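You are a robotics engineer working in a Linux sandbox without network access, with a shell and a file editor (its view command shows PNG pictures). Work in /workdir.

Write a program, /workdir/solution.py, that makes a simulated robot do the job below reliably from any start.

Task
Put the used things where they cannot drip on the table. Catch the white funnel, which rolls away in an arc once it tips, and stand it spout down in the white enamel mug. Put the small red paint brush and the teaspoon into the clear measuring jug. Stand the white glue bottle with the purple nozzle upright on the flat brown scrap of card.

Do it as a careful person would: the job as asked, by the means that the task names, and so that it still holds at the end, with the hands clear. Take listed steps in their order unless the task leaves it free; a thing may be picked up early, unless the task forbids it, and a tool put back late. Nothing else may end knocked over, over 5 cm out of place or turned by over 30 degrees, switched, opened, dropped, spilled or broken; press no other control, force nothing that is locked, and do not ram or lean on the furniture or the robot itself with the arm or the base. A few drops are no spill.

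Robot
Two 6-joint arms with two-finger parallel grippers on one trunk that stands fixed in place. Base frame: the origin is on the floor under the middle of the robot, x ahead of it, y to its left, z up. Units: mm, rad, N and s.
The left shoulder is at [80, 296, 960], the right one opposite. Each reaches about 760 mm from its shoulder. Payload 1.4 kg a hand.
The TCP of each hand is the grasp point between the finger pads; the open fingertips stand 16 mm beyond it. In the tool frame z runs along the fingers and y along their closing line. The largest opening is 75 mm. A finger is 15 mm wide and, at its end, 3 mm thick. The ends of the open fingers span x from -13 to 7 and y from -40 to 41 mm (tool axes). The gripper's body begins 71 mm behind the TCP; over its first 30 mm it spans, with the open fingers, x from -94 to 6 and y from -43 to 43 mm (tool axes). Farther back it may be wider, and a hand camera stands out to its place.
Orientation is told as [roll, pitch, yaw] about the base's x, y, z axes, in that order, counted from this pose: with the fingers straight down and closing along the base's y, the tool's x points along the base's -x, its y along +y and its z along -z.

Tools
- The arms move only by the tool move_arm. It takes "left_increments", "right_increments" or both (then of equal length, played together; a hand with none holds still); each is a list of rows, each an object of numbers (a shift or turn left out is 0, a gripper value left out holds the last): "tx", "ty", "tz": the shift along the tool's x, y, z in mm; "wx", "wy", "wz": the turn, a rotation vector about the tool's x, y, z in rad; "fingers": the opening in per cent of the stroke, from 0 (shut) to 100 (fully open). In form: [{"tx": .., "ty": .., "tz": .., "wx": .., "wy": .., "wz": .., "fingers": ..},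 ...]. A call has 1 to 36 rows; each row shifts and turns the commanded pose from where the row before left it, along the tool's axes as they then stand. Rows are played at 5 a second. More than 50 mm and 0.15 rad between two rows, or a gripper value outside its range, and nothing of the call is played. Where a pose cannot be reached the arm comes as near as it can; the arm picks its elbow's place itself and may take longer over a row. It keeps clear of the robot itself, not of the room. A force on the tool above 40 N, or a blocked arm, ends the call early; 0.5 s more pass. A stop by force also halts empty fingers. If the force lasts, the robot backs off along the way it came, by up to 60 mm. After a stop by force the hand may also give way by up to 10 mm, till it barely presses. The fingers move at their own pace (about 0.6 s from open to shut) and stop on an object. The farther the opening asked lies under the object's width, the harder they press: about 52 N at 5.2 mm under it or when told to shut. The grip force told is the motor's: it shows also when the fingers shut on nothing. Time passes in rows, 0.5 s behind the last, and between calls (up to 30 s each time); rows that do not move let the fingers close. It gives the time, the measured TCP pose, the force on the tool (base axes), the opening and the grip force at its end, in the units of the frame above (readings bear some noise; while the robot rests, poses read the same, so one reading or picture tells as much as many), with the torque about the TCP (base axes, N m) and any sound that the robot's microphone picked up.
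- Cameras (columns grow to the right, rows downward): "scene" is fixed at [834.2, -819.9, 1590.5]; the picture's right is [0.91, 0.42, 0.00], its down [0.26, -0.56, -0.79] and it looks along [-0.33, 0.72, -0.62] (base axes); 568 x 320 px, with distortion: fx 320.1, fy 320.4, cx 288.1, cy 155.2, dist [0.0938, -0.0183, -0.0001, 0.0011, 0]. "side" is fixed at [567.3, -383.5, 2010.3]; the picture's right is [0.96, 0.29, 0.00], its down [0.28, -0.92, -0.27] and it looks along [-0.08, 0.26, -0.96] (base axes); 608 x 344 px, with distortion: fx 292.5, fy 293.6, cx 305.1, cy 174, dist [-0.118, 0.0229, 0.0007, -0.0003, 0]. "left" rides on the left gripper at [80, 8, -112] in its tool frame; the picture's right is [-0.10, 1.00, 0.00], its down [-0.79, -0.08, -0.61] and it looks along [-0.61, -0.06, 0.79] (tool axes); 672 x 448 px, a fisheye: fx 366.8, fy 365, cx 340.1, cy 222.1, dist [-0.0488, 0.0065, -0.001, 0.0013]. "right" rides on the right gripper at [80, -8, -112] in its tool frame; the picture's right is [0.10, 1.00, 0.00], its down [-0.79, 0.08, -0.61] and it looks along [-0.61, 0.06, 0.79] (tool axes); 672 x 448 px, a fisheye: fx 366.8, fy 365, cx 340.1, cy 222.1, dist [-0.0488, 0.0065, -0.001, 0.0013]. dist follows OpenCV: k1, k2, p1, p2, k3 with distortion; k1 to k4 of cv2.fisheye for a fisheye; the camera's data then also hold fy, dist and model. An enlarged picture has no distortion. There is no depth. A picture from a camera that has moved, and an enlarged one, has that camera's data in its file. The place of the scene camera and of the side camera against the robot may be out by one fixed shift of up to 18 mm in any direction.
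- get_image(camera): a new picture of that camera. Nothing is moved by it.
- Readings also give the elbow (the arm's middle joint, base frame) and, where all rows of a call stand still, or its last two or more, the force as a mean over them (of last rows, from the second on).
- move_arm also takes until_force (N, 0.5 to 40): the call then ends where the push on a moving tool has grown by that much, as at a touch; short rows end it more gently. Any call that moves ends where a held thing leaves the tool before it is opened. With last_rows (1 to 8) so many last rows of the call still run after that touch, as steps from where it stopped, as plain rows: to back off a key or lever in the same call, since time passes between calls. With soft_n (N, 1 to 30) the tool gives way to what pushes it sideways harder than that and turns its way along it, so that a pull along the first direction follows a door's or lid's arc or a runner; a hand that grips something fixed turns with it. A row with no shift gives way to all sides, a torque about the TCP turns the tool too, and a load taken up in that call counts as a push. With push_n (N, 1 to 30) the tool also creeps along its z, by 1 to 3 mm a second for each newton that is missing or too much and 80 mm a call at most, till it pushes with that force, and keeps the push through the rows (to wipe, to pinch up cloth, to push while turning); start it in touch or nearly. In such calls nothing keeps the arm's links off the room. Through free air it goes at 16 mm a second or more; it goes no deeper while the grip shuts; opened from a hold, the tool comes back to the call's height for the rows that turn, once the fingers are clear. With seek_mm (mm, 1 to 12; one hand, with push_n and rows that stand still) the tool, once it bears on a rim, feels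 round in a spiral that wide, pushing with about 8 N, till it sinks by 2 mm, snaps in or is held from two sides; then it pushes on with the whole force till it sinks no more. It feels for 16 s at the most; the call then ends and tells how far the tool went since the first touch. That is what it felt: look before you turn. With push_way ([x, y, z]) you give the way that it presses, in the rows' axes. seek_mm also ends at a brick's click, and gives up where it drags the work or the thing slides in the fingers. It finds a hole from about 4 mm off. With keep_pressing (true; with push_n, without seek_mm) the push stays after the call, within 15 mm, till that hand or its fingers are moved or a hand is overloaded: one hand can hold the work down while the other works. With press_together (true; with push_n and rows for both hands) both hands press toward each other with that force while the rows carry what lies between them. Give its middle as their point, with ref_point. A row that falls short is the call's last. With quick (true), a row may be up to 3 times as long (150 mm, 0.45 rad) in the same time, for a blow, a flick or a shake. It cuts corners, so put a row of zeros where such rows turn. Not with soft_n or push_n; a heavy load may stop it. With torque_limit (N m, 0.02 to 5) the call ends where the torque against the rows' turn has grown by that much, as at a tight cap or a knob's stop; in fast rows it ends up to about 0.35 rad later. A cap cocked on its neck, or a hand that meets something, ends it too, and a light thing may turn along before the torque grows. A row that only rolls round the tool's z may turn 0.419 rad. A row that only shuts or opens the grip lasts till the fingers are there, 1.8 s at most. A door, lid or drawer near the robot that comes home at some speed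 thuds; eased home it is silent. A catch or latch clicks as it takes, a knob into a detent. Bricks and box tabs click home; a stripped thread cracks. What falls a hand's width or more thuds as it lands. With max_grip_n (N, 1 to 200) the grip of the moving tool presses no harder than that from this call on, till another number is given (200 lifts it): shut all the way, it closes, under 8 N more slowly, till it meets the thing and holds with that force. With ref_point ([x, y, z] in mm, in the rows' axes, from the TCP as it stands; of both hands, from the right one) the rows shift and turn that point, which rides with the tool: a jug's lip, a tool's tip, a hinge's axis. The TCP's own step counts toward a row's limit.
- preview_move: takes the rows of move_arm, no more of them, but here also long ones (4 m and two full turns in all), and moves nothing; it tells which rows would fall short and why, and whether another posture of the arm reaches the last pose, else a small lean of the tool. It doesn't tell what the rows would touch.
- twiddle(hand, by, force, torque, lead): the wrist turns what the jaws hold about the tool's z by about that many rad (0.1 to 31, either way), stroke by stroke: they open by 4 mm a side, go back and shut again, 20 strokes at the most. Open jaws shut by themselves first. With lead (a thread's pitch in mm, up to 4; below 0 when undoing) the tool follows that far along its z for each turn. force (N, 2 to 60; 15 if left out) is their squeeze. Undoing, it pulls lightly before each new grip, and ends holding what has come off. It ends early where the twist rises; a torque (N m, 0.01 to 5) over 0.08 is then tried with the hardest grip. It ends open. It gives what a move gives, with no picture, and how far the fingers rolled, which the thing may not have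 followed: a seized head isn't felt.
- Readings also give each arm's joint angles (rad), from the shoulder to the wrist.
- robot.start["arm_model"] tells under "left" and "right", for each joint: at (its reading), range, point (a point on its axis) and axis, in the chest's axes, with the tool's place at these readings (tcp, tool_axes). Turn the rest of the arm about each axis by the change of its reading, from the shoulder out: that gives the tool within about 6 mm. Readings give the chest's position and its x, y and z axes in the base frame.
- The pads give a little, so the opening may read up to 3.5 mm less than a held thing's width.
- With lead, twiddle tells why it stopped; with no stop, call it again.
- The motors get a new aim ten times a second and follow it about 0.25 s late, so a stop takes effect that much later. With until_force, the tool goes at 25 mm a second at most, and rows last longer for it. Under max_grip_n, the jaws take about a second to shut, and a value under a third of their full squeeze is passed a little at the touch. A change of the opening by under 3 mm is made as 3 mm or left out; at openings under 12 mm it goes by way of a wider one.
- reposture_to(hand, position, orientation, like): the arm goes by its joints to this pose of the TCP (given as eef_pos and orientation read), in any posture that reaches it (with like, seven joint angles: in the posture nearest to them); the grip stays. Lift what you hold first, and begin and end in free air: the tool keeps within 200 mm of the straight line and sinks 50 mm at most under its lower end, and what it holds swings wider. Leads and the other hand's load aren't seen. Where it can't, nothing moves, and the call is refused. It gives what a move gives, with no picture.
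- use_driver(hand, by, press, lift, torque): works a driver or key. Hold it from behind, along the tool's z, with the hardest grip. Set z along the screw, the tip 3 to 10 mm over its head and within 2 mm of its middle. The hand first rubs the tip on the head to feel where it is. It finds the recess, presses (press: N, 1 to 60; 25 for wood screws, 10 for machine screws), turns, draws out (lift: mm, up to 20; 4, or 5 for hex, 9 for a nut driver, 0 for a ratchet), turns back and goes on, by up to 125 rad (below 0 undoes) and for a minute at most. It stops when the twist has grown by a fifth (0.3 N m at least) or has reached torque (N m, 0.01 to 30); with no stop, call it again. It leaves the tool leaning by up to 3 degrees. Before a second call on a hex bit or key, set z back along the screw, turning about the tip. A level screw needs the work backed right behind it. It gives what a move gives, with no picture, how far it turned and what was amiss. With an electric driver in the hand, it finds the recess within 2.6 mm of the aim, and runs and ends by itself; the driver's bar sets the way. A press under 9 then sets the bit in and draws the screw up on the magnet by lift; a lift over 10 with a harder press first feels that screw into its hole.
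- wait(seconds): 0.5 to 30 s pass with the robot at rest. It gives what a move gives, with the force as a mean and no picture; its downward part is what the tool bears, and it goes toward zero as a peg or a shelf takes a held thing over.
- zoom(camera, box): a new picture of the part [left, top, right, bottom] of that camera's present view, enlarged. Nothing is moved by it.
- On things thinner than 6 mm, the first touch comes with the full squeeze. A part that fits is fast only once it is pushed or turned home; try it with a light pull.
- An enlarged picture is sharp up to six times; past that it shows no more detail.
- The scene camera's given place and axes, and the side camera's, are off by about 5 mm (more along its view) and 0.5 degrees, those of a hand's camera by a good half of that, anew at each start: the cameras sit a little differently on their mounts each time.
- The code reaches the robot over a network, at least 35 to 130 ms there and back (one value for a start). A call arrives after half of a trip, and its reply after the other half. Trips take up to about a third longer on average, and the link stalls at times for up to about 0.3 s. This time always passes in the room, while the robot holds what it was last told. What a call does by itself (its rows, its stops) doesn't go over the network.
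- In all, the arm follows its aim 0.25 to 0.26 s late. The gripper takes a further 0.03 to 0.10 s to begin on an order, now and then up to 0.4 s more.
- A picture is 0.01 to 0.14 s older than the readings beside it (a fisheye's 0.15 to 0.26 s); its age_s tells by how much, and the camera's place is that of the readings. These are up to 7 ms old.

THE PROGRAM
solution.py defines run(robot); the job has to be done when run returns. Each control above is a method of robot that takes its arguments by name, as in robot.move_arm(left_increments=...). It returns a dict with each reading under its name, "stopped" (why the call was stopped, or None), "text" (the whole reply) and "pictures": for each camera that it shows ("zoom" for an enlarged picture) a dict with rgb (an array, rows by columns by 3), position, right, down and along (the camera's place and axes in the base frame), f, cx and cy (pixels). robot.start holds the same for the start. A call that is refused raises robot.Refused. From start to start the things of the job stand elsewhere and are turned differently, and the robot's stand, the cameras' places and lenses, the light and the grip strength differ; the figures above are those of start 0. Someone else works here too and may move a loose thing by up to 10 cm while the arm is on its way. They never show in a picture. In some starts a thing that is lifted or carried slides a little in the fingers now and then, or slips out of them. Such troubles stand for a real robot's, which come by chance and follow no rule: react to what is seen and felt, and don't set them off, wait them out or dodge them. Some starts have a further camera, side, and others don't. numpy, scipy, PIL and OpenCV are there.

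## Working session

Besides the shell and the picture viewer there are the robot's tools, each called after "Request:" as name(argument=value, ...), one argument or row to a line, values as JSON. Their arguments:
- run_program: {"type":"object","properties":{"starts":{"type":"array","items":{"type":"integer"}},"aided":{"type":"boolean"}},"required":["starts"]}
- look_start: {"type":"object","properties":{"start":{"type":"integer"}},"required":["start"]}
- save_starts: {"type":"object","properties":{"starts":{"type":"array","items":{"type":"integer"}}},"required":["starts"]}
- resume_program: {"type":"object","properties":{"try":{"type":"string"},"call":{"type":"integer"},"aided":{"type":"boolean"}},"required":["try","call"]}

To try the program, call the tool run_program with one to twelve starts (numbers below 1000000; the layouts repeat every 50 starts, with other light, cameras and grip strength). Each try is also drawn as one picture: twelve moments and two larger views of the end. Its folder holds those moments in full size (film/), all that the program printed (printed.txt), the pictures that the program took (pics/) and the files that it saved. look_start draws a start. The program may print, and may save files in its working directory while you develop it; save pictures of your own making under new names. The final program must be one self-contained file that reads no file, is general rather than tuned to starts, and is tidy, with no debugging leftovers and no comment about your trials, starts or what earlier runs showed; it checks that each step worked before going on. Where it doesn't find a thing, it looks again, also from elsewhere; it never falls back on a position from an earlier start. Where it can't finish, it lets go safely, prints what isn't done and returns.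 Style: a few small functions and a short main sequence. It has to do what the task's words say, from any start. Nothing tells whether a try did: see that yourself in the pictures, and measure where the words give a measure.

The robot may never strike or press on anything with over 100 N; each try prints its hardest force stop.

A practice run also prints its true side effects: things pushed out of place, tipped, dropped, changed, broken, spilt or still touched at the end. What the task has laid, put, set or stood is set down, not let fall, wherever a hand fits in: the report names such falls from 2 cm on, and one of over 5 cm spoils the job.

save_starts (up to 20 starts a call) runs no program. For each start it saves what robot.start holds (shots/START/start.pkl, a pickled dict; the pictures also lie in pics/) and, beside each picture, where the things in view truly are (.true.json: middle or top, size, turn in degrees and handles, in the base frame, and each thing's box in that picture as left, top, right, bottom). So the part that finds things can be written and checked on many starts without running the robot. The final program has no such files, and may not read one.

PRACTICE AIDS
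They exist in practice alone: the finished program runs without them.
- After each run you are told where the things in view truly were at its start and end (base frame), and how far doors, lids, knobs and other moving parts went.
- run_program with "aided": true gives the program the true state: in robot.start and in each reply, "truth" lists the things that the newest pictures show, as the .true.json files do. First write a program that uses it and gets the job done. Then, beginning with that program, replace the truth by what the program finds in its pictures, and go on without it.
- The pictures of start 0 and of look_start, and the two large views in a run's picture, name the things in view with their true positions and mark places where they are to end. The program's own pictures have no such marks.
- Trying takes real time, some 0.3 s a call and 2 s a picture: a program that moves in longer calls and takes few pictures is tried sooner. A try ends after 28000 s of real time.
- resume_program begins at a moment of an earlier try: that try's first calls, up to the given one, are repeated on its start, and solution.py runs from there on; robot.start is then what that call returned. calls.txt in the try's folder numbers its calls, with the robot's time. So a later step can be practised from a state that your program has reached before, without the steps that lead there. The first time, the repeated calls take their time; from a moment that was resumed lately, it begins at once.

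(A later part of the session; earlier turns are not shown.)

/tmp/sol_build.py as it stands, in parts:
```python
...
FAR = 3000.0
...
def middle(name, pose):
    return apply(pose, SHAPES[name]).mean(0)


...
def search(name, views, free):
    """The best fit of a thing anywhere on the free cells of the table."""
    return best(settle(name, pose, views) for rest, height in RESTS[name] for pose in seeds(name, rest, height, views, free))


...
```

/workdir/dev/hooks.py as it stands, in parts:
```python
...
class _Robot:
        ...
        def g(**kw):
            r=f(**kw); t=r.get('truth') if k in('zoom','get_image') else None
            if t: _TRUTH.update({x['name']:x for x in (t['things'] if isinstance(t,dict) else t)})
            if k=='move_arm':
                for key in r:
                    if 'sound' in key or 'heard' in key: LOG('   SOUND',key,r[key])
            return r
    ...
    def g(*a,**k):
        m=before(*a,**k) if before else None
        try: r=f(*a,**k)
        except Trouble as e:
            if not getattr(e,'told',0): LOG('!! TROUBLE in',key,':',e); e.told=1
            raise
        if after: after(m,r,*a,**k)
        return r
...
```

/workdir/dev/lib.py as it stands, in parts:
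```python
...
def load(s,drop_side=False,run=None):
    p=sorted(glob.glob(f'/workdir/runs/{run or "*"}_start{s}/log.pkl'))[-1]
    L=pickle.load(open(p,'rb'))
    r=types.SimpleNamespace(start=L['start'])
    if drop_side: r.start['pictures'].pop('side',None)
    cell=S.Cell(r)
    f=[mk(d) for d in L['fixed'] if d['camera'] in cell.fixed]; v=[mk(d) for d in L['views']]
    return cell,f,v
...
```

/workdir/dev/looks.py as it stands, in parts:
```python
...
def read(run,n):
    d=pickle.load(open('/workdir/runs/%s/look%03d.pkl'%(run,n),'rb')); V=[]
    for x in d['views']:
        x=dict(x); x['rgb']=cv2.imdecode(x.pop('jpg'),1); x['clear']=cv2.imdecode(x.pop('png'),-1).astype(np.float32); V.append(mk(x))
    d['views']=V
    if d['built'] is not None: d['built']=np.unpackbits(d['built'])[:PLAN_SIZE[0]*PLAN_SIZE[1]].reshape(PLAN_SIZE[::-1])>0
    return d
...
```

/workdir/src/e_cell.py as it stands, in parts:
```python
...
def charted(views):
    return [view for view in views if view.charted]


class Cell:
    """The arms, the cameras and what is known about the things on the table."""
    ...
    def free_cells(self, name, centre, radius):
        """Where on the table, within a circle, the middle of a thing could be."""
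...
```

```bash
cd /workdir/runs; grep -h -E "fingers . 0 " 01[6-9]*/log.txt 02*/log.txt | awk '$6<5{printf "%s ", $6}'; echo; cd ../dev; export OMP_NUM_THREADS=1; cat > t_s.py <<'E'
from looks import *
for run in sorted(glob.glob('/workdir/runs/02[01]_*')+glob.glob('/workdir/runs/01[89]_*'))[int(sys.argv[1])::2]:
    run=run.split('/')[-1]; L=open('/workdir/runs/%s/log.txt'%run).read().split('\n')
    ks=[i for i,l in enumerate(L) if 'IN_PLACE spoon True' in l]
    if not ks or 'look' not in L[ks[0]-1] or int(L[ks[0]-1].split()[6])<6: continue
    n=int(L[ks[0]-1].split()[3]); d=read(run,n); s=int(run.split('start')[1]); V=charted(d['views'])
    cell=Cell(types.SimpleNamespace(start=pickle.load(open(f'/workdir/shots/{s}/start.pkl','rb')))); cell.built=d['built']; cell.things=d['things']
    f=search('spoon',V,cell.free_cells('spoon',0,FAR)); g=search('brush',V,cell.free_cells('brush',0,FAR))
    print(run,L[ks[0]].split()[6],'stray spoon %.2f'%f.match,middle('spoon',f.pose)[:2].round(),'brush %.2f'%g.match,flush=True)
E
(python t_s.py 0 & python t_s.py 1; wait)
```

```text
0.00 2.10 1.80 1.80 1.50 0.00 0.00 1.90 1.30 1.90 1.80 0.20 1.80 1.90 1.50 1.90 1.90 0.00 0.00 0.00 1.00 0.00 0.00 0.00 0.00 0.00 0.00 4.80 4.80 4.80 4.80 4.80 4.80 4.80 4.60 4.60 4.60 4.60 4.60 4.60 4.60 4.60 4.60 4.60 4.60 1.40 1.40 0.00 0.00 0.00 0.00 0.80 0.00 0.00 0.00 0.00 0.00 0.00 0.00 0.00 0.00 1.40 1.80 1.80 0.00 0.00 0.00 0.00 
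018_start10 0.36 stray spoon 0.33 [469. 239.] brush 0.19
018_start15 0.43 stray spoon 0.33 [ 775. -491.] brush 0.28
018_start29 0.40 stray spoon 0.46 [ 762. -641.] brush 0.25
018_start24 0.37 stray spoon 0.39 [764. 143.] brush 0.22
018_start42 0.39 stray spoon 0.33 [ 754. -416.] brush 0.22
018_start3 0.44 stray spoon 0.40 [807.  92.] brush 0.24
019_start1 0.45 stray spoon 0.33 [ 828. -448.] brush 0.19
018_start8 0.40 stray spoon 0.40 [828. -63.] brush 0.23
019_start17 0.35 stray spoon 0.30 [820.  31.] brush 0.25
019_start13 0.37 stray spoon 0.40 [810. 235.] brush 0.24
019_start41 0.41 stray spoon 0.34 [ 732. -443.] brush 0.27
019_start22 0.42 stray spoon 0.36 [829. 108.] brush 0.23
019_start27 0.39 stray spoon 0.32 [ 822. -329.] brush 0.23
020_start17 0.34 stray spoon 0.31 [ 754. -256.] brush 0.25
019_start45 0.36 stray spoon 0.40 [815.  54.] brush 0.24
020_start31 0.43 stray spoon 0.29 [ 814. -541.] brush 0.20
020_start36 0.45 stray spoon 0.34 [ 824. -495.] brush 0.33
021_start11 0.44 stray spoon 0.32 [ 811. -496.] brush 0.24
021_start2 0.35 stray spoon 0.49 [377. 261.] brush 0.27
020_start7 0.34 stray spoon 0.34 [ 823. -483.] brush 0.18
021_start6 0.41 stray spoon 0.46 [ 784. -626.] brush 0.21
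021_start12 0.34 stray spoon 0.34 [791.  89.] brush 0.30
021_start5 0.44 stray spoon 0.37 [812. -60.] brush 0.22
021_start9 0.35 stray spoon 0.49 [ 778. -621.] brush 0.22
```

```bash
cd /workdir; ls; wc -l src/*.py; cat build.sh; cat dev/test.json; cat src/a_base.py src/b_views.py
```

```text
build.sh
dev
pics
runs
shots
solution.py
src
start0
  163 src/a_base.py
  209 src/b_views.py
   97 src/c_shapes.py
  179 src/c_sight.py
  148 src/d_motion.py
  193 src/e_cell.py
  195 src/g_plans.py
  244 src/h_skills.py
 1428 total
#!/bin/sh
cd /workdir; if [ "$1" = final ]; then cat src/*.py > solution.py; else cat src/*.py dev/hooks.py > solution.py; fi; python -m py_compile solution.py && rm -rf __pycache__
{"2":{"noside":1},"5":{"noside":1,"drop":["funnel","by_rim",0.5]},"6":{"drop":["funnel","by_spout",0.4]},"9":{"drop":["funnel","by_spout",0.9]},"11":{"drop":["funnel","by_rim",0.9]},"12":{"noside":1}}
"""Funnel into the mug, brush and teaspoon into the jug, glue bottle onto the card.

The wood grain of the table serves as a map on which the cameras and the arms'
joint offsets are calibrated. Things are found by matching their shapes in all
views, and every grip, path and release is planned clear of what was seen.
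Poses are 4 x 4 matrices in the base frame; lengths are mm, angles rad.
"""
from collections import namedtuple
from itertools import product

import cv2
import numpy as np
from scipy.ndimage import gaussian_filter1d, minimum_filter1d
from scipy.optimize import least_squares
from scipy.spatial import cKDTree
from scipy.spatial.transform import Rotation

TABLE = 880.0
AREA = (280, 900, -720, 640)  # x and y limits of the part of the table that is mapped
SIDE = {"left": 1, "right": -1}
RNG = np.random.default_rng(0)


class Trouble(Exception):
    """A step did not go as planned."""


# ---------------------------------------------------------------- poses

def vec(*parts):
    return np.stack(np.broadcast_arrays(*parts), -1).astype(float)


def norm(v):
    return np.linalg.norm(v, axis=-1)


def shift(x=0.0, y=0.0, z=0.0):
    p = vec(x, y, z)
    pose = np.tile(np.eye(4), p.shape[:-1] + (1, 1))
    pose[..., :3, 3] = p
    return pose


def turn(axis, angle):
    i, j = {"x": (1, 2), "y": (2, 0), "z": (0, 1)}[axis]
    pose = shift(np.zeros(np.shape(angle)))
    pose[..., i, i] = pose[..., j, j] = np.cos(angle)
    pose[..., j, i], pose[..., i, j] = np.sin(angle), -np.sin(angle)
    return pose


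def inv(pose):
    return np.linalg.inv(pose)


def apply(pose, points):
    return points @ np.swapaxes(pose[..., :3, :3], -1, -2) + pose[..., None, :3, 3]


def from_six(six):
    """Pose from a shift and a rotation vector."""
    six = np.asarray(six, float)
    pose = shift(six[..., 0], six[..., 1], six[..., 2])
    pose[..., :3, :3] = Rotation.from_rotvec(six[..., 3:].reshape(-1, 3)).as_matrix().reshape(six.shape[:-1] + (3, 3))
    return pose


def to_six(pose):
    return np.concatenate([pose[..., :3, 3], Rotation.from_matrix(pose[..., :3, :3]).as_rotvec()], -1)


def gap(a, b):
    """How far apart two poses are: mm, with a turn counted at 100 mm from the axis."""
    six = to_six(inv(a) @ b)
    return max(norm(six[:3]), 100 * norm(six[3:]))


def on_table(x, y, yaw=0.0):
    return shift(x, y, TABLE) @ turn("z", yaw)


def lattice(xs, ys, zs, pitch):
    axes = [np.linspace(lo, hi, int((hi - lo) / pitch) + 1) for lo, hi in (xs, ys, zs)]
    return vec(*np.meshgrid(*axes)).reshape(-1, 3)


def evolve(merit, x, sigma, rounds, brood, keep, shrink):
    """The row of greatest merit, and that merit, found by mutating the best rows of x."""
    score = merit(x)
    for _ in range(rounds):
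        best = np.argsort(-score)[:keep]
        young = x[RNG.choice(best, brood)] + RNG.normal(size=(brood, x.shape[1])) * sigma
        x, score, sigma = np.vstack([x[best], young]), np.r_[score[best], merit(young)], sigma * shrink
    return x[score.argmax()], score.max()


# ---------------------------------------------------------------- kinematics

DOWN = turn("y", np.pi)
UPPER_ARM, FOREARM, CRANK = 264.0, 252.2, 0.2402
JOINT_LOW = np.array([-2.0, -1.53, CRANK + 0.1, -1.53, -1.53, -2.05])
JOINT_HIGH = np.array([2.0, 2.05, 3.05, 1.53, 1.53, 2.05])


def links(hand, q):
    """Frames of shoulder, elbow, forearm end, wrist and tool."""
    q = np.moveaxis(q, -1, 0)
    shoulder = shift(60, 300 * SIDE[hand], 960) @ turn("z", q[0]) @ shift(20) @ turn("y", q[1])
    elbow = shoulder @ shift(z=UPPER_ARM) @ turn("y", q[2] - CRANK)
    forearm = elbow @ shift(z=FOREARM) @ turn("y", q[3] + CRANK)
    wrist = forearm @ shift(z=74) @ turn("x", -q[4])
    return shoulder, elbow, forearm, wrist, wrist @ turn("z", q[5]) @ shift(44, 0, 166.5)


def forward(hand, q):
    return links(hand, q)[-1]


def inverse(hand, tool):
    """Joint angles for tool poses; out of reach, the elbow comes out overstretched."""
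    x, y, z = np.moveaxis((tool @ shift(-44, 0, -166.5))[..., :3, 3] - [60, 300 * SIDE[hand], 960], -1, 0)
    yaw = np.arctan2(y, x)
    local = turn("z", -yaw) @ tool
    pitch = (np.arctan2(local[..., 0, 2], local[..., 2, 2]) + 1.2) % (2 * np.pi) - 1.2
    r, z = np.hypot(x, y) - 20 - 74 * np.sin(pitch), z - 74 * np.cos(pitch)
    stretch = (r * r + z * z - UPPER_ARM ** 2 - FOREARM ** 2) / (2 * UPPER_ARM * FOREARM)
    bend = np.arccos(np.clip(stretch, -1, 1)) - np.maximum(stretch - 1, 0)
    lean = np.arctan2(r, z) - np.arctan2(FOREARM * np.sin(bend), UPPER_ARM + FOREARM * np.cos(bend))
    return vec(yaw, lean, bend + CRANK, pitch - lean - bend - CRANK,
               np.arcsin(np.clip(local[..., 1, 2], -1, 1)), np.arctan2(local[..., 1, 0], local[..., 1, 1]))


def joint_room(q):
    """How far the joints are from their ends. A nearly straight elbow bears and feels badly, so it counts as nearer."""
    return np.minimum((q - JOINT_LOW - [0, 0, 0.1, 0, 0, 0]) * [1, 1, 0.4, 1, 1, 1], JOINT_HIGH - q).min(-1)


def read_pose(reply, hand):
    pose = shift(*reply[hand + "_eef_pos"])
    pose[:3, :3] = Rotation.from_euler("xyz", reply[hand + "_orientation"]).as_matrix()
    return pose @ DOWN


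def hand_balls(opening):
    """The gripper and its camera as balls (x, y, z, radius) in the tool frame."""
    rows = [(12, 4, (3, -5)), (1, 5, (2, -8, -18)), (-13, 7, (1, -16, -32)), (-28, 9, (0, -20, -38, -55)),
            (-44, 11, (-2, -24, -44, -64, -84)), (-60, 14, (-3, -30, -57, -84))]
    fingers = [(x, side * (opening / 2 + r - 1.5), z, r) for z, r, xs in rows for x in xs for side in (-1, 1)]
    body = [(x, y, z, 19) for x in (-12, -44, -76) for y in (-26, 0, 26) for z in (-72, -90)]
    camera = [(x, 0, -120, 9) for x in (5, 20, 35, 50, 65)] + [(86, 0, -120, 23)]
    return np.array(fingers + body + camera + [(-44, 0, -115, 35)], float)


def arm_balls(hand, q, opening):
    """Centres and radii of balls that cover an arm, the hand's first."""
    parts = [[(0, 0, z, 50) for z in (0, 90, 180)],
             [(0, 0, 0, 55)] + [(x, 0, z, 44) for x, z in ((-45, 60), (-32, 125), (-16, 190))],
             [(0, 0, 0, 48), (-15, 0, 40, 42)], [(0, 0, 5, 40), (-50, 0, 0, 38)], hand_balls(opening)]
    parts, frames = [np.array(p, float) for p in parts[::-1]], links(hand, q)[::-1]
    return (np.concatenate([apply(f, p[:, :3]) for f, p in zip(frames, parts)], -2),
            np.concatenate([p[:, 3] for p in parts]))


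# ---------------------------------------------------------------- views

CELL = 1.5  # mm per pixel of a plan, which is a picture of a level plane: rows along x, columns along y
PLAN_SIZE = (int((AREA[3] - AREA[2]) / CELL), int((AREA[1] - AREA[0]) / CELL))
FAR = 3000.0
LINEAR = ((np.arange(256) / 255) ** 2.2).astype(np.float32)


def plan_to_base(z):
    return np.array([[0, CELL, AREA[0]], [CELL, 0, AREA[2]], [0, 0, z], [0, 0, 1]])


def cells_to_points(rows, columns, z):
    return vec(AREA[0] + rows * CELL, AREA[2] + columns * CELL, z)


def sample(image, u, v):
    return cv2.remap(image, u.astype(np.float32), v.astype(np.float32), cv2.INTER_LINEAR)


def blur(image, sigma):
    return cv2.GaussianBlur(image, (0, 0), sigma)


def disc(size):
    return cv2.getStructuringElement(cv2.MORPH_ELLIPSE, (int(size) | 1, int(size) | 1))


def picture_pose(picture):
    pose = shift(*picture["position"])
    pose[:3, :3] = Rotation.from_matrix(np.array([picture[k] for k in ("right", "down", "along")]).T).as_matrix()
    return pose


def lens_matrix(picture):
    return np.array([[picture["f"], 0, picture["cx"]], [0, picture.get("fy", picture["f"]), picture["cy"]], [0, 0, 1]])


class View:
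    """An undistorted picture, its camera's pose, and for each pixel how far the sight is clear."""

    def __init__(self, picture, camera, pose):
        self.camera, self.pose, self.charted = camera, pose, True
        self.rgb, self.lens = picture["rgb"], lens_matrix(picture)
        self.clear = np.full(self.rgb.shape[:2], FAR, np.float32)
        if picture.get("model") == "fisheye":
            flat = np.array([[360.0, 0, 490], [0, 360, 310], [0, 0, 1]])
            maps = cv2.fisheye.initUndistortRectifyMap(self.lens, np.array(picture["dist"], float), np.eye(3),
                                                       flat, (980, 580), cv2.CV_32FC1)
            self.rgb = cv2.remap(self.rgb, *maps, cv2.INTER_LINEAR, borderMode=cv2.BORDER_REPLICATE)
            self.clear, self.lens = cv2.remap(self.clear, *maps, cv2.INTER_NEAREST), flat

    def matrix(self):
        return self.lens @ inv(self.pose)[:3]

    def project(self, points):
        """Pixels and depths of points."""
        matrix = self.matrix()
        p = points @ matrix[:, :3].T + matrix[:, 3]
        return p[..., :2] / np.maximum(p[..., 2:], 1.0), p[..., 2]

    def hide(self, centres, radii):
        """Mask out what a set of balls covers."""
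        pixels, depths = self.project(centres[:, None] + radii[:, None, None] * BALL)
        cover = np.full_like(self.clear, FAR)
        for k in np.argsort(-depths.min(1)):
            if depths[k].min() > 10 and abs(pixels[k]).max() < 1e4:
                cv2.fillConvexPoly(cover, cv2.convexHull(pixels[k].astype(np.int32)), depths[k].min())
        self.clear = np.minimum(self.clear, cover)

    def shows(self, points):
        pixels, depth = self.project(points)
        return (((pixels > 0) & (pixels < self.clear.shape[::-1])).all(1) & (depth > 30)).any()

    def plan(self, image, z=TABLE):
        """The image as it would lie in the plane at height z."""
        return cv2.warpPerspective(image, self.matrix() @ plan_to_base(z), PLAN_SIZE,
                                   flags=cv2.INTER_LINEAR | cv2.WARP_INVERSE_MAP)

    def weight(self, z=TABLE):
        """How well each cell of that plane is seen: 0 where hidden or seen too flat."""
        x, y, height = self.pose[:3, 3] - [AREA[0], AREA[2], z]
        dx = np.arange(PLAN_SIZE[1], dtype=np.float32)[:, None] * CELL - np.float32(x)
        dy = np.arange(PLAN_SIZE[0], dtype=np.float32) * CELL - np.float32(y)
        steep = height / np.sqrt(dx * dx + dy * dy + height * height)
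        ahead = dx * self.pose[0, 2] + dy * self.pose[1, 2] > height * self.pose[2, 2]
        return (np.clip(3 * steep - 1.1, 0, 1) * ahead * (self.plan(self.clear, z) > 0.99 * FAR)).astype(np.float32)


def spiral(count):
    """Points spread evenly over the unit sphere."""
    z, angle = np.linspace(-1, 1, count), np.arange(count) * 2.39996
    return vec(np.sqrt(1 - z * z) * np.cos(angle), np.sqrt(1 - z * z) * np.sin(angle), z)


BALL = spiral(48)


# ---------------------------------------------------------------- calibration on the wood grain

def wood(view):
    """Where on the table the view shows the colour of its wood."""
    r, g, b = cv2.split(view.rgb.astype(np.float32))
    mask = (r > 45) & (r < 252) & (r - b > 0.17 * r) & (g > 0.42 * r) & (g < 0.88 * r) & (g > 1.06 * b)
    return view.plan(mask.astype(np.float32))


def warmth(view):
    """Log of red minus blue, which glare leaves unchanged."""
    r, _, b = cv2.split(cv2.LUT(view.rgb, LINEAR))
    return view.plan(np.log(np.maximum(r - b, 0.004)))


def band(image, seen, fine, coarse):
    """The detail of an image between two scales, from where it is seen alone."""
    sharp, soft = (blur(image * seen, sigma) / (blur(seen, sigma) + 1e-4) for sigma in (fine, coarse))
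    return sharp - soft


def grain(view):
    """Coarse and fine grain of the bare table as a plan, and where it is seen."""
    seen = cv2.erode((wood(view) > 0.9) * (view.weight() > 0.1).astype(np.float32), disc(3))
    tone, cover = warmth(view), blur(seen, 16) + 1e-4
    bands = [band(tone, seen, *scales) for scales in ((3.3, 13), (1, 4.6))]
    return np.array([np.clip(b / np.sqrt(blur(b * b * seen, 16) / cover + 1e-4), -3, 3) * seen for b in bands]), seen


def grain_map(views):
    """The mean grain of several views, and where any of them sees it."""
    bands, seen = zip(*map(grain, views))
    return sum(bands) / np.maximum(sum(seen), 1), sum(seen) > 0


def table_hits(pose, rays):
    rays = rays @ np.swapaxes(pose[..., :3, :3], -1, -2)
    return pose[..., None, :3, 3] + rays * ((TABLE - pose[..., 2, 3])[..., None] / rays[..., 2])[..., None]


def register(views, chart, doubt, tries=0):
    """Move the pose that the views share, about as far as doubt (mm, rad) allows, till their grain fits the chart."""
    view, (bands, seen) = views[0], grain_map(views)
    rows, columns = np.nonzero(seen)
    if len(rows) < 4000:
        return False
    rays = apply(inv(view.pose), cells_to_points(rows, columns, TABLE))
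    odds = np.maximum(norm(rays), 250) ** -2.0
    pick = RNG.choice(len(rows), 3000, p=odds / odds.sum())
    rays, values, sigma = rays[pick], bands[:, rows[pick], columns[pick]], np.repeat(doubt, 3)

    def lookup(x, layer, count):
        hits = table_hits(view.pose @ from_six(x), rays[:count])
        return sample(chart[layer], (hits[..., 1] - AREA[2]) / CELL, (hits[..., 0] - AREA[0]) / CELL)

    def likeness(x, layer, count):
        found, own = lookup(x, layer, count), values[layer, :count]
        return found @ own / np.sqrt((own @ own) * ((found * found).sum(-1) + 0.1 * count))

    def polish(x, count):
        for layer in (0,) * 6 + (1,) * 8:
            step = np.repeat([0.7, 0.7 / np.median(norm(rays))], 3) * (2 - layer)
            found = lookup(np.vstack([x, x + np.diag(step), x - np.diag(step)]), layer, count)
            slope, error = (found[1:7] - found[7:]) / (2 * step[:, None]), values[layer, :count] - found[0]
            trust = slope * (found[0] != 0) / (1 + error ** 2) * (60 / count)
            x = x + 1.4 * np.linalg.solve(trust @ slope.T + np.diag(sigma ** -2), trust @ error - x / sigma ** 2)
        return x

    starts = np.vstack([np.zeros(6), RNG.normal(size=(tries, 6)) * sigma])
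    starts = np.array([polish(x, 1000) for x in starts[np.argsort(-likeness(starts, 0, 800))[:5]]])
    x = polish(starts[likeness(starts, 1, 3000).argmax()], 3000)
    if likeness(x[None], 1, 3000)[0] < 0.3 or abs(x / sigma).max() > 4:
        return False
    pose = view.pose @ from_six(x)
    for view in views:
        view.pose = pose
    return True


def recharted(pose, old, new):
    """A pose found on a chart drawn from camera pose old, if that camera really stands at new."""
    marks = vec(pose[0, 3] + np.array([0, 100, 0]), pose[1, 3] + np.array([0, 0, 100]), TABLE)
    a, b, c = table_hits(new, apply(inv(old), marks))[:, :2] @ [1, 1j]
    change = ((b - a) - 1j * (c - a)) / 200
    return (shift(a.real, a.imag, TABLE + (pose[2, 3] - TABLE) * abs(change)) @ turn("z", np.angle(change))
            @ shift(*-pose[:3, 3]) @ pose)


def calibrate(arms, views, chart_camera, chart_doubt):
    """Fit joint offsets, camera mounts and the chart camera's pose to registered hand views."""
    sigma = np.array([0.012, 0.017, 0.022, 0.045, 0.045, 0.045, 3, 3, 3, 0.005, 0.005, 0.005] * 2
                     + list(np.repeat(chart_doubt, 3)))

    def unpack(x):
        x = x * sigma
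        for arm, part in zip(arms.values(), (x[:12], x[12:24])):
            arm.offset, arm.mount = part[:6], arm.given_mount @ from_six(part[6:])
        return chart_camera @ from_six(x[24:])

    def misfit(x):
        camera, rows = unpack(x), []
        for view in views:
            arm = arms[view.camera]
            seen = recharted(view.pose, chart_camera, camera) @ inv(arm.mount)
            rows.append(to_six(inv(forward(arm.hand, view.joints + arm.offset)) @ seen) / np.repeat([1.6, 0.005], 3))
        rows = np.ravel(rows)
        return np.r_[rows / (1 + rows ** 2 / 6) ** 0.25, x]

    return unpack(least_squares(misfit, np.zeros(len(sigma)), xtol=1e-3, ftol=1e-4).x)
```

```bash
cd /workdir; cat src/c_shapes.py src/c_sight.py
```

```text
# ---------------------------------------------------------------- shapes of the things

# Weights for the logs of red, green and blue that make a part stand out from the table.
WHITE, PALE, STEEL, RED, PURPLE, TAN, SHADE, GLINT = np.array([
    [-4, 3.5, 2.5], [-7, 3, 4], [-12, 3, 5], [7, -9, 3], [1, -4, 4], [-8, 12, 0.5], [-15, 5, 0], [-17, 0, 22]])


def marks(points, normals, colour, line=False):
    """Rows of point, outward normal, colour weights, and whether the part shows as a line instead of an edge."""
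    return np.hstack([points, normals / norm(normals)[:, None], np.tile([*colour, line], (len(points), 1))])


def lathe(colour, *rows, pitch=5.0):
    """Marks on a body with oval sections, from rows of z, half sizes along x and y, and x of the middle."""
    rows = np.array([(*row, row[1], 0) if len(row) == 2 else (*row, 0)[:4] for row in rows], float)
    run = np.r_[0, np.cumsum(norm(np.diff(rows[:, :3], axis=0)))]
    fine = np.array([np.interp(np.arange(0, run[-1], 0.1), run, column) for column in rows.T]).T
    fine = gaussian_filter1d(fine, 5, axis=0, mode="nearest")
    slope = np.gradient(fine, axis=0)
    bend = abs(np.gradient(np.unwrap(np.arctan2(slope[:, 0], slope[:, 2]))))
    index = np.unique(np.cumsum(norm(slope[:, :3]) / pitch + bend / 0.25).astype(int), return_index=True)[1]
    rings = []
    for (z, a, b, x), (dz, da, db, dx) in zip(fine[index], slope[index]):
        angle = np.linspace(0, 2 * np.pi, max(24, 4 * int(1.5 * max(a, b) / pitch)), endpoint=False)
        c, s = np.cos(angle), np.sin(angle)
        reach = np.hypot(a * c, b * s)
        rings.append(marks(vec(x + a * a * c / reach, b * b * s / reach, z),
                           vec(c * dz, s * dz, -(a * da * c * c + b * db * s * s) / reach - dx * c), colour))
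    return np.vstack(rings)


def wire(colour, path, radius):
    """Marks on a wire along a path; one of no thickness shows as a line."""
    along = np.gradient(path, axis=0)
    first = np.cross(along, [0.3, 0.7, 0.65])
    first, second = (v / norm(v)[:, None] for v in (first, np.cross(along, first)))
    normals = np.vstack([np.cos(a) * first + np.sin(a) * second for a in np.arange(24) * np.pi / 12])
    return marks(np.tile(path, (24, 1)) + radius * normals, normals, colour, radius == 0)


def arc(radius, z, start=-np.pi, end=np.pi, beak=0):
    angle = np.arange(start, end, 5 / radius)
    radius = radius + beak * np.exp(-((angle - np.pi) / 0.3) ** 2)
    return vec(radius * np.cos(angle), radius * np.sin(angle), z)


def strap(*corners):
    """A path in the x-z plane."""
    run = np.r_[0, np.cumsum(norm(np.diff(corners, axis=0)))]
    x, z = (np.interp(np.arange(0, run[-1], 5), run, column) for column in np.transpose(corners))
    return vec(x, 0, z)


def moved(pose, part):
    return np.hstack([apply(pose, part[:, :3]), part[:, 3:6] @ pose[:3, :3].T, part[:, 6:]])


def sheet(y, z, x):
    """Marks on the outside of the rim of a tan rectangle with these half sizes."""
    rim = wire(TAN, strap((0, z), (y, z), (y, -z), (-y, -z), (-y, z), (0, z)), 1)
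    return moved(shift(x) @ turn("z", np.pi / 2), rim[(rim[:, :3] * rim[:, 3:6]).sum(1) > 2])


def thinned(points, pitch):
    return points[np.unique(np.round(points[:, :3] / pitch), axis=0, return_index=True)[1]]


# Each thing's z is its long axis, pointing up when it stands; handles and the funnel's tab point along x.
FLAT = turn("y", -np.pi / 2)
PARTS = {
    "funnel": [lathe(WHITE, (0, 4), (0, 6.5), (52, 8.8), (116, 56), (117, 57.5), (125, 57.5), (125, 54)),
               moved(shift(z=124) @ inv(FLAT), lathe(WHITE, (59, 1, 11), (73, 1, 11), (77, 1, 7), (77, 0.5, 1)))],
    "mug": [lathe(WHITE, (0, 36), (0, 39), (4, 41), (74, 42)), lathe(PALE, (76, 44), (79, 44), (80, 43), (80, 40)),
            wire(WHITE, strap((43, 25), (57, 28), (67, 38), (70, 48), (67, 58), (57, 68), (43, 71)), 6)],
    "jug": [lathe(SHADE, (5, 50), (140, 59.5)), wire(GLINT, arc(47, 3), 0), wire(GLINT, arc(58, 144, -2.6, 2.6), 0),
            np.vstack([wire(GLINT, arc(58, 144, 2.6, 3.7, 13), 0),
                       wire(GLINT, strap((62, 131), (75, 131), (86, 127), (94, 117), (97, 100), (95, 35)), 8)])],
    "bottle": [lathe(PURPLE, (132, 14.5), (149, 14.5), (151, 7.5), (175, 3.5), (175, 1)),
               lathe(PALE, (0, 28, 16), (0, 31, 19), (4, 34, 22), (100, 34, 22), (128, 15, 14), (131, 13))],
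    "brush": [lathe(STEEL, (1, 1, 2), (1, 5, 20), (40, 7, 21), (73, 7, 21)),
              lathe(RED, (80, 6.5, 20), (106, 5.5, 9), (122, 5.5, 9), (152, 5.5, 12.5), (168, 4.5, 11.5), (178, 1, 2))],
    "spoon": [lathe(STEEL, (0, 1, 2, 2), (8, 4, 10.5), (24, 6.5, 15, -1), (38, 5, 10.5), (46, 2, 3.5, 3),
                    (62, 1.7, 2.3, 4.5), (100, 1.7, 3.8, -1), (132, 1.7, 4.8, -5), (140, 1, 2, -5.5), pitch=4)],
    "card": [sheet(39, 59, 0)],
    "block": [sheet(30, 54, 29)],  # the cork sanding block, which is only in the way
}
MARKS = {name: np.vstack(parts) for name, parts in PARTS.items()}
SHAPES = {name: thinned(rows[:, :3], 4) for name, rows in MARKS.items()}
SPARSE = {name: thinned(points, np.sqrt(len(points)) / 3.3) for name, points in SHAPES.items()}
# The ways a thing can rest on the table, each with the height at which its section is easiest to spot.
RESTS = {"funnel": [(shift(z=125) @ turn("x", np.pi), 4), (shift(55, 0, 5.5) @ turn("y", -1.155), 30)],
         "bottle": [(shift(), 140), (shift(88, 0, 21) @ FLAT @ turn("z", np.pi / 2), 21)],
         "spoon": [(shift(70, 0, 7) @ FLAT, 6), (shift(70, 0, 3) @ turn("y", -1.5) @ turn("z", np.pi), 9)],
         "brush": [(shift(88, 0, 6.5) @ FLAT, 6)], "card": [(shift(z=2) @ FLAT, 2)],
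         "block": [(FLAT, 29)], "mug": [(shift(), 78)], "jug": [(shift(), 147)]}


# ---------------------------------------------------------------- fitting and finding things

Fit = namedtuple("Fit", "match pose")
SURE, SEEN = 0.5, 0.38  # matches that need no second thought, and that count as found at all
STEP = 0.75
ACROSS = np.arange(-28, 29) * STEP  # where the colours are sampled across an outline
LOGS = np.log(np.arange(256, dtype=np.float32) + 14)


def outline(name, pose, view, rows):
    """The marks that the view shows on the thing's outline, in the base frame."""
    rows = moved(pose, rows)
    rays = rows[:, :3] - view.pose[:3, 3]
    rays /= norm(rays)[:, None]
    facing = (rays * rows[:, 3:6]).sum(1)
    rows[:, 3:6] -= facing[:, None] * rays
    rows = rows[np.argsort(abs(facing))[:np.count_nonzero(abs(facing) < 0.15)]]
    pixels, depth = view.project(rows[:, :3])
    rows = rows[sample(view.clear, *pixels.T[:, None])[0] * (depth > 30) > np.maximum(depth, 0)] if len(rows) else rows
    if not len(rows):
        return rows
    pixels, depth = view.project(rows[:, :3] + 4.5 * rows[:, 3:6])
    size = np.median(depth) / view.lens[0, 0]
    apart = cKDTree(view.project(apply(pose, SHAPES[name]))[0]).query(pixels)[0] * size
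    outer = np.nonzero((apart > 3.3) | (rows[:, 9] > 0))[0]
    return rows[outer[np.unique(np.c_[pixels * size / 4, rows[:, 9]].round()[outer], axis=0, return_index=True)[1]]]


def responses(name, pose, views, rows=None):
    """Marks on the outlines, their weights, and how much like an outline the pictures look across each."""
    found = [(np.zeros((0, 10)), np.zeros(0), np.zeros((0, len(ACROSS))))]
    for view in views:
        if not view.shows(apply(pose, SHAPES[name][::25])):
            continue
        own = outline(name, pose, view, MARKS[name] if rows is None else rows)
        if len(own):
            pixels, depth = view.project(own[:, None, :3] + ACROSS[:, None] * own[:, None, 3:6])
            u, v = np.moveaxis(pixels, -1, 0)
            tone = np.einsum("nsc,nc->ns", LOGS[sample(view.rgb, u, v)], own[:, 6:9])
            sharp = view.lens[0, 0] / np.median(depth)
            sigma = max(0.8, 1 / sharp) / STEP
            answer = np.where(own[:, 9:] > 0, -2 * sigma ** 2 * gaussian_filter1d(tone, sigma, order=2),
                              -2.5 * sigma * gaussian_filter1d(tone, sigma, order=1))
            seen = minimum_filter1d(sample(view.clear, u, v) > depth, 7)
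            found.append((own, seen[:, len(ACROSS) // 2] * np.clip(sharp, 0.4, 2), answer / (1 + abs(answer)) * seen))
    return [np.concatenate(column) for column in zip(*found)]


def fit(name, pose, views, frame, doubt, rows=None):
    """Move a pose in a frame's axes, as far as doubt allows, till its outlines fit the views."""
    total, doubt = np.zeros(6), np.array(doubt, float)
    for width in (4, 2, 0.7):
        now = frame @ from_six(total)
        own, weight, answer = responses(name, now @ inv(frame) @ pose, views, rows)
        if weight.sum() < 5:
            return Fit(0.0, pose)
        own, table = moved(inv(now), own), gaussian_filter1d(np.maximum(answer, -0.1), width / STEP) * np.sqrt(1 + width)
        lever, table = np.hstack([own[:, 3:6], np.cross(own[:, :3], own[:, 3:6])]) / STEP, table.astype(np.float32)

        def merit(x):
            u = x @ lever.T + len(ACROSS) // 2
            found = sample(table, u, np.broadcast_to(np.arange(len(own)), u.shape)) @ weight / (weight.sum() + 20)
            return found - 0.006 * (((x + total) / (doubt + 1e-9)) ** 2).sum(1)

        sigma = doubt * min(1, 3 * width / doubt[:3].max())
        total += evolve(merit, RNG.normal(size=(150, 6)) * sigma * np.linspace(0, 1.3, 150)[:, None], sigma / 3, 7, 60, 8, 0.72)[0]
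    pose = frame @ from_six(total) @ inv(frame) @ pose
    return Fit(match(name, pose, views, rows), pose)


def match(name, pose, views, rows=None):
    """How well the pictures show a thing's outline at a pose, from 0 to 1."""
    _, weight, answer = responses(name, pose, views, rows)
    return answer[:, abs(ACROSS) < 1.6].max(1) @ weight / (weight.sum() + 10)


def middle(name, pose):
    return apply(pose, SHAPES[name]).mean(0)


def best(fits):
    return max(fits, key=lambda found: found[0])


def upright(pose):
    return abs(pose[2, 2]) > 0.97


def landed(name, pose):
    """A thing's pose once it has come straight down onto the table."""
    return shift(z=TABLE - apply(pose, SHAPES[name])[:, 2].min()) @ pose


def displacement(name, pose, views):
    """By which shift the views show a thing, or its first part, away from a pose."""
    found = best(fit(name, pose, views, shift(), (7, 7, 4, 0, 0, 0), rows) for rows in (MARKS[name], PARTS[name][0]))
    return found._replace(pose=found.pose @ inv(pose) if found.match > SEEN else shift())


def fit_resting(name, pose, views):
    for doubt in (9, 3):
        spin = 0 if upright(pose) and name != "bottle" else doubt / 45
        found = fit(name, pose, views, shift(*middle(name, pose)), (doubt, doubt, 0, 0, 0, spin))
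        pose = found.pose
    return found


def best_spin(name, pose, views):
    """An upright thing turned so that its last part, the one that isn't round, fits best."""
    poses = pose @ turn("z", np.arange(36) * np.pi / 18)
    scores = [match(name, spun, views, PARTS[name][-1]) for spun in poses]
    return poses[gaussian_filter1d(scores, 0.7, mode="wrap").argmax()]


def settle(name, pose, views):
    """A thing on the table fitted from a rough place; if it stands, its turn is found too."""
    for _ in range(2 * upright(pose)):
        pose = fit_resting(name, best_spin(name, pose, views), views).pose
    return fit_resting(name, pose, views)


def relief(views, colour, z):
    """The views' common picture of the level plane at height z: what stands out there in a colour."""
    total, weights = np.zeros(PLAN_SIZE[::-1], np.float32), 1
    for view in views:
        weight = view.weight(z)
        if weight.any():
            tone = cv2.LUT(view.plan(view.rgb, z), LOGS) @ colour.astype(np.float32)
            detail = band(np.maximum(tone, np.median(tone[weight > 0]) - 1), weight, 1, 12)
            total, weights = total + weight * detail / (1.5 + abs(detail)), weights + weight
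    return total / weights


def stencil(rows):
    """A filter that answers to these marks of a level section, centred on the origin."""
    image = np.zeros((141, 141), np.float32)
    for offset, edge, line in ((-2.5, 1, -1), (0, 0, 2), (2.5, -1, -1)):
        place = np.round((rows[:, :2] + offset * (1 + rows[:, 9:]) * rows[:, 3:5]) / CELL).astype(int) + 70
        np.add.at(image, tuple(place.T), np.where(rows[:, 9] > 0, line, edge))
    return blur(image, 1)


def seeds(name, rest, height, views, free, count=3):
    """Likely poses of a thing that rests in one way on the free cells; each quarter of its section has to show."""
    rows = moved(rest, MARKS[name])
    rows = thinned(rows[(abs(rows[:, 2] - height) < 6) & (abs(rows[:, 5]) < 0.35)] * [1, 1, 0, *[1] * 7], 3)
    quarter = 2 * (rows[:, 0] > np.median(rows[:, 0])) + (rows[:, 1] > 0)
    colours, tint = np.unique(rows[:, 6:9], axis=0, return_inverse=True)
    images = [relief(views, colour, TABLE + height) for colour in colours]

    def answer(yaw, part):
        return sum(cv2.filter2D(images[k], -1, stencil(moved(turn("z", yaw), rows[part & (tint == k)])))
                   for k in np.unique(tint[part])) / part.sum()

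    peaks, yaws = np.full(free.shape, -1.0), np.zeros(free.shape)
    for yaw in np.arange(1 if upright(rest) else 48) * np.pi / 24:
        score = np.min([answer(yaw, quarter == k) for k in range(4)], 0)
        better = free & (score > peaks)
        peaks[better], yaws[better] = score[better], yaw
    for _ in range(count):
        row, column = np.unravel_index(peaks.argmax(), peaks.shape)
        cv2.circle(peaks, (int(column), int(row)), 20, -1, -1)
        yield on_table(*cells_to_points(row, column, 0)[:2], yaws[row, column]) @ rest


def search(name, views, free):
    """The best fit of a thing anywhere on the free cells of the table."""
    return best(settle(name, pose, views) for rest, height in RESTS[name] for pose in seeds(name, rest, height, views, free))


def built_up(views):
    """Cells taken by large things that stand along the back of the table."""
    covered = (sum(view.weight() * (0.55 - wood(view)) for view in views) > 0).astype(np.uint8)
    covered = cv2.morphologyEx(cv2.morphologyEx(covered, cv2.MORPH_CLOSE, disc(9)), cv2.MORPH_OPEN, disc(25))
    labels = cv2.connectedComponents(covered)[1]
    behind = np.isin(labels, labels[-30:][covered[-30:] > 0]).astype(np.uint8)
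    return cv2.erode(cv2.dilate(behind, disc(75)), disc(55)) > 0
```

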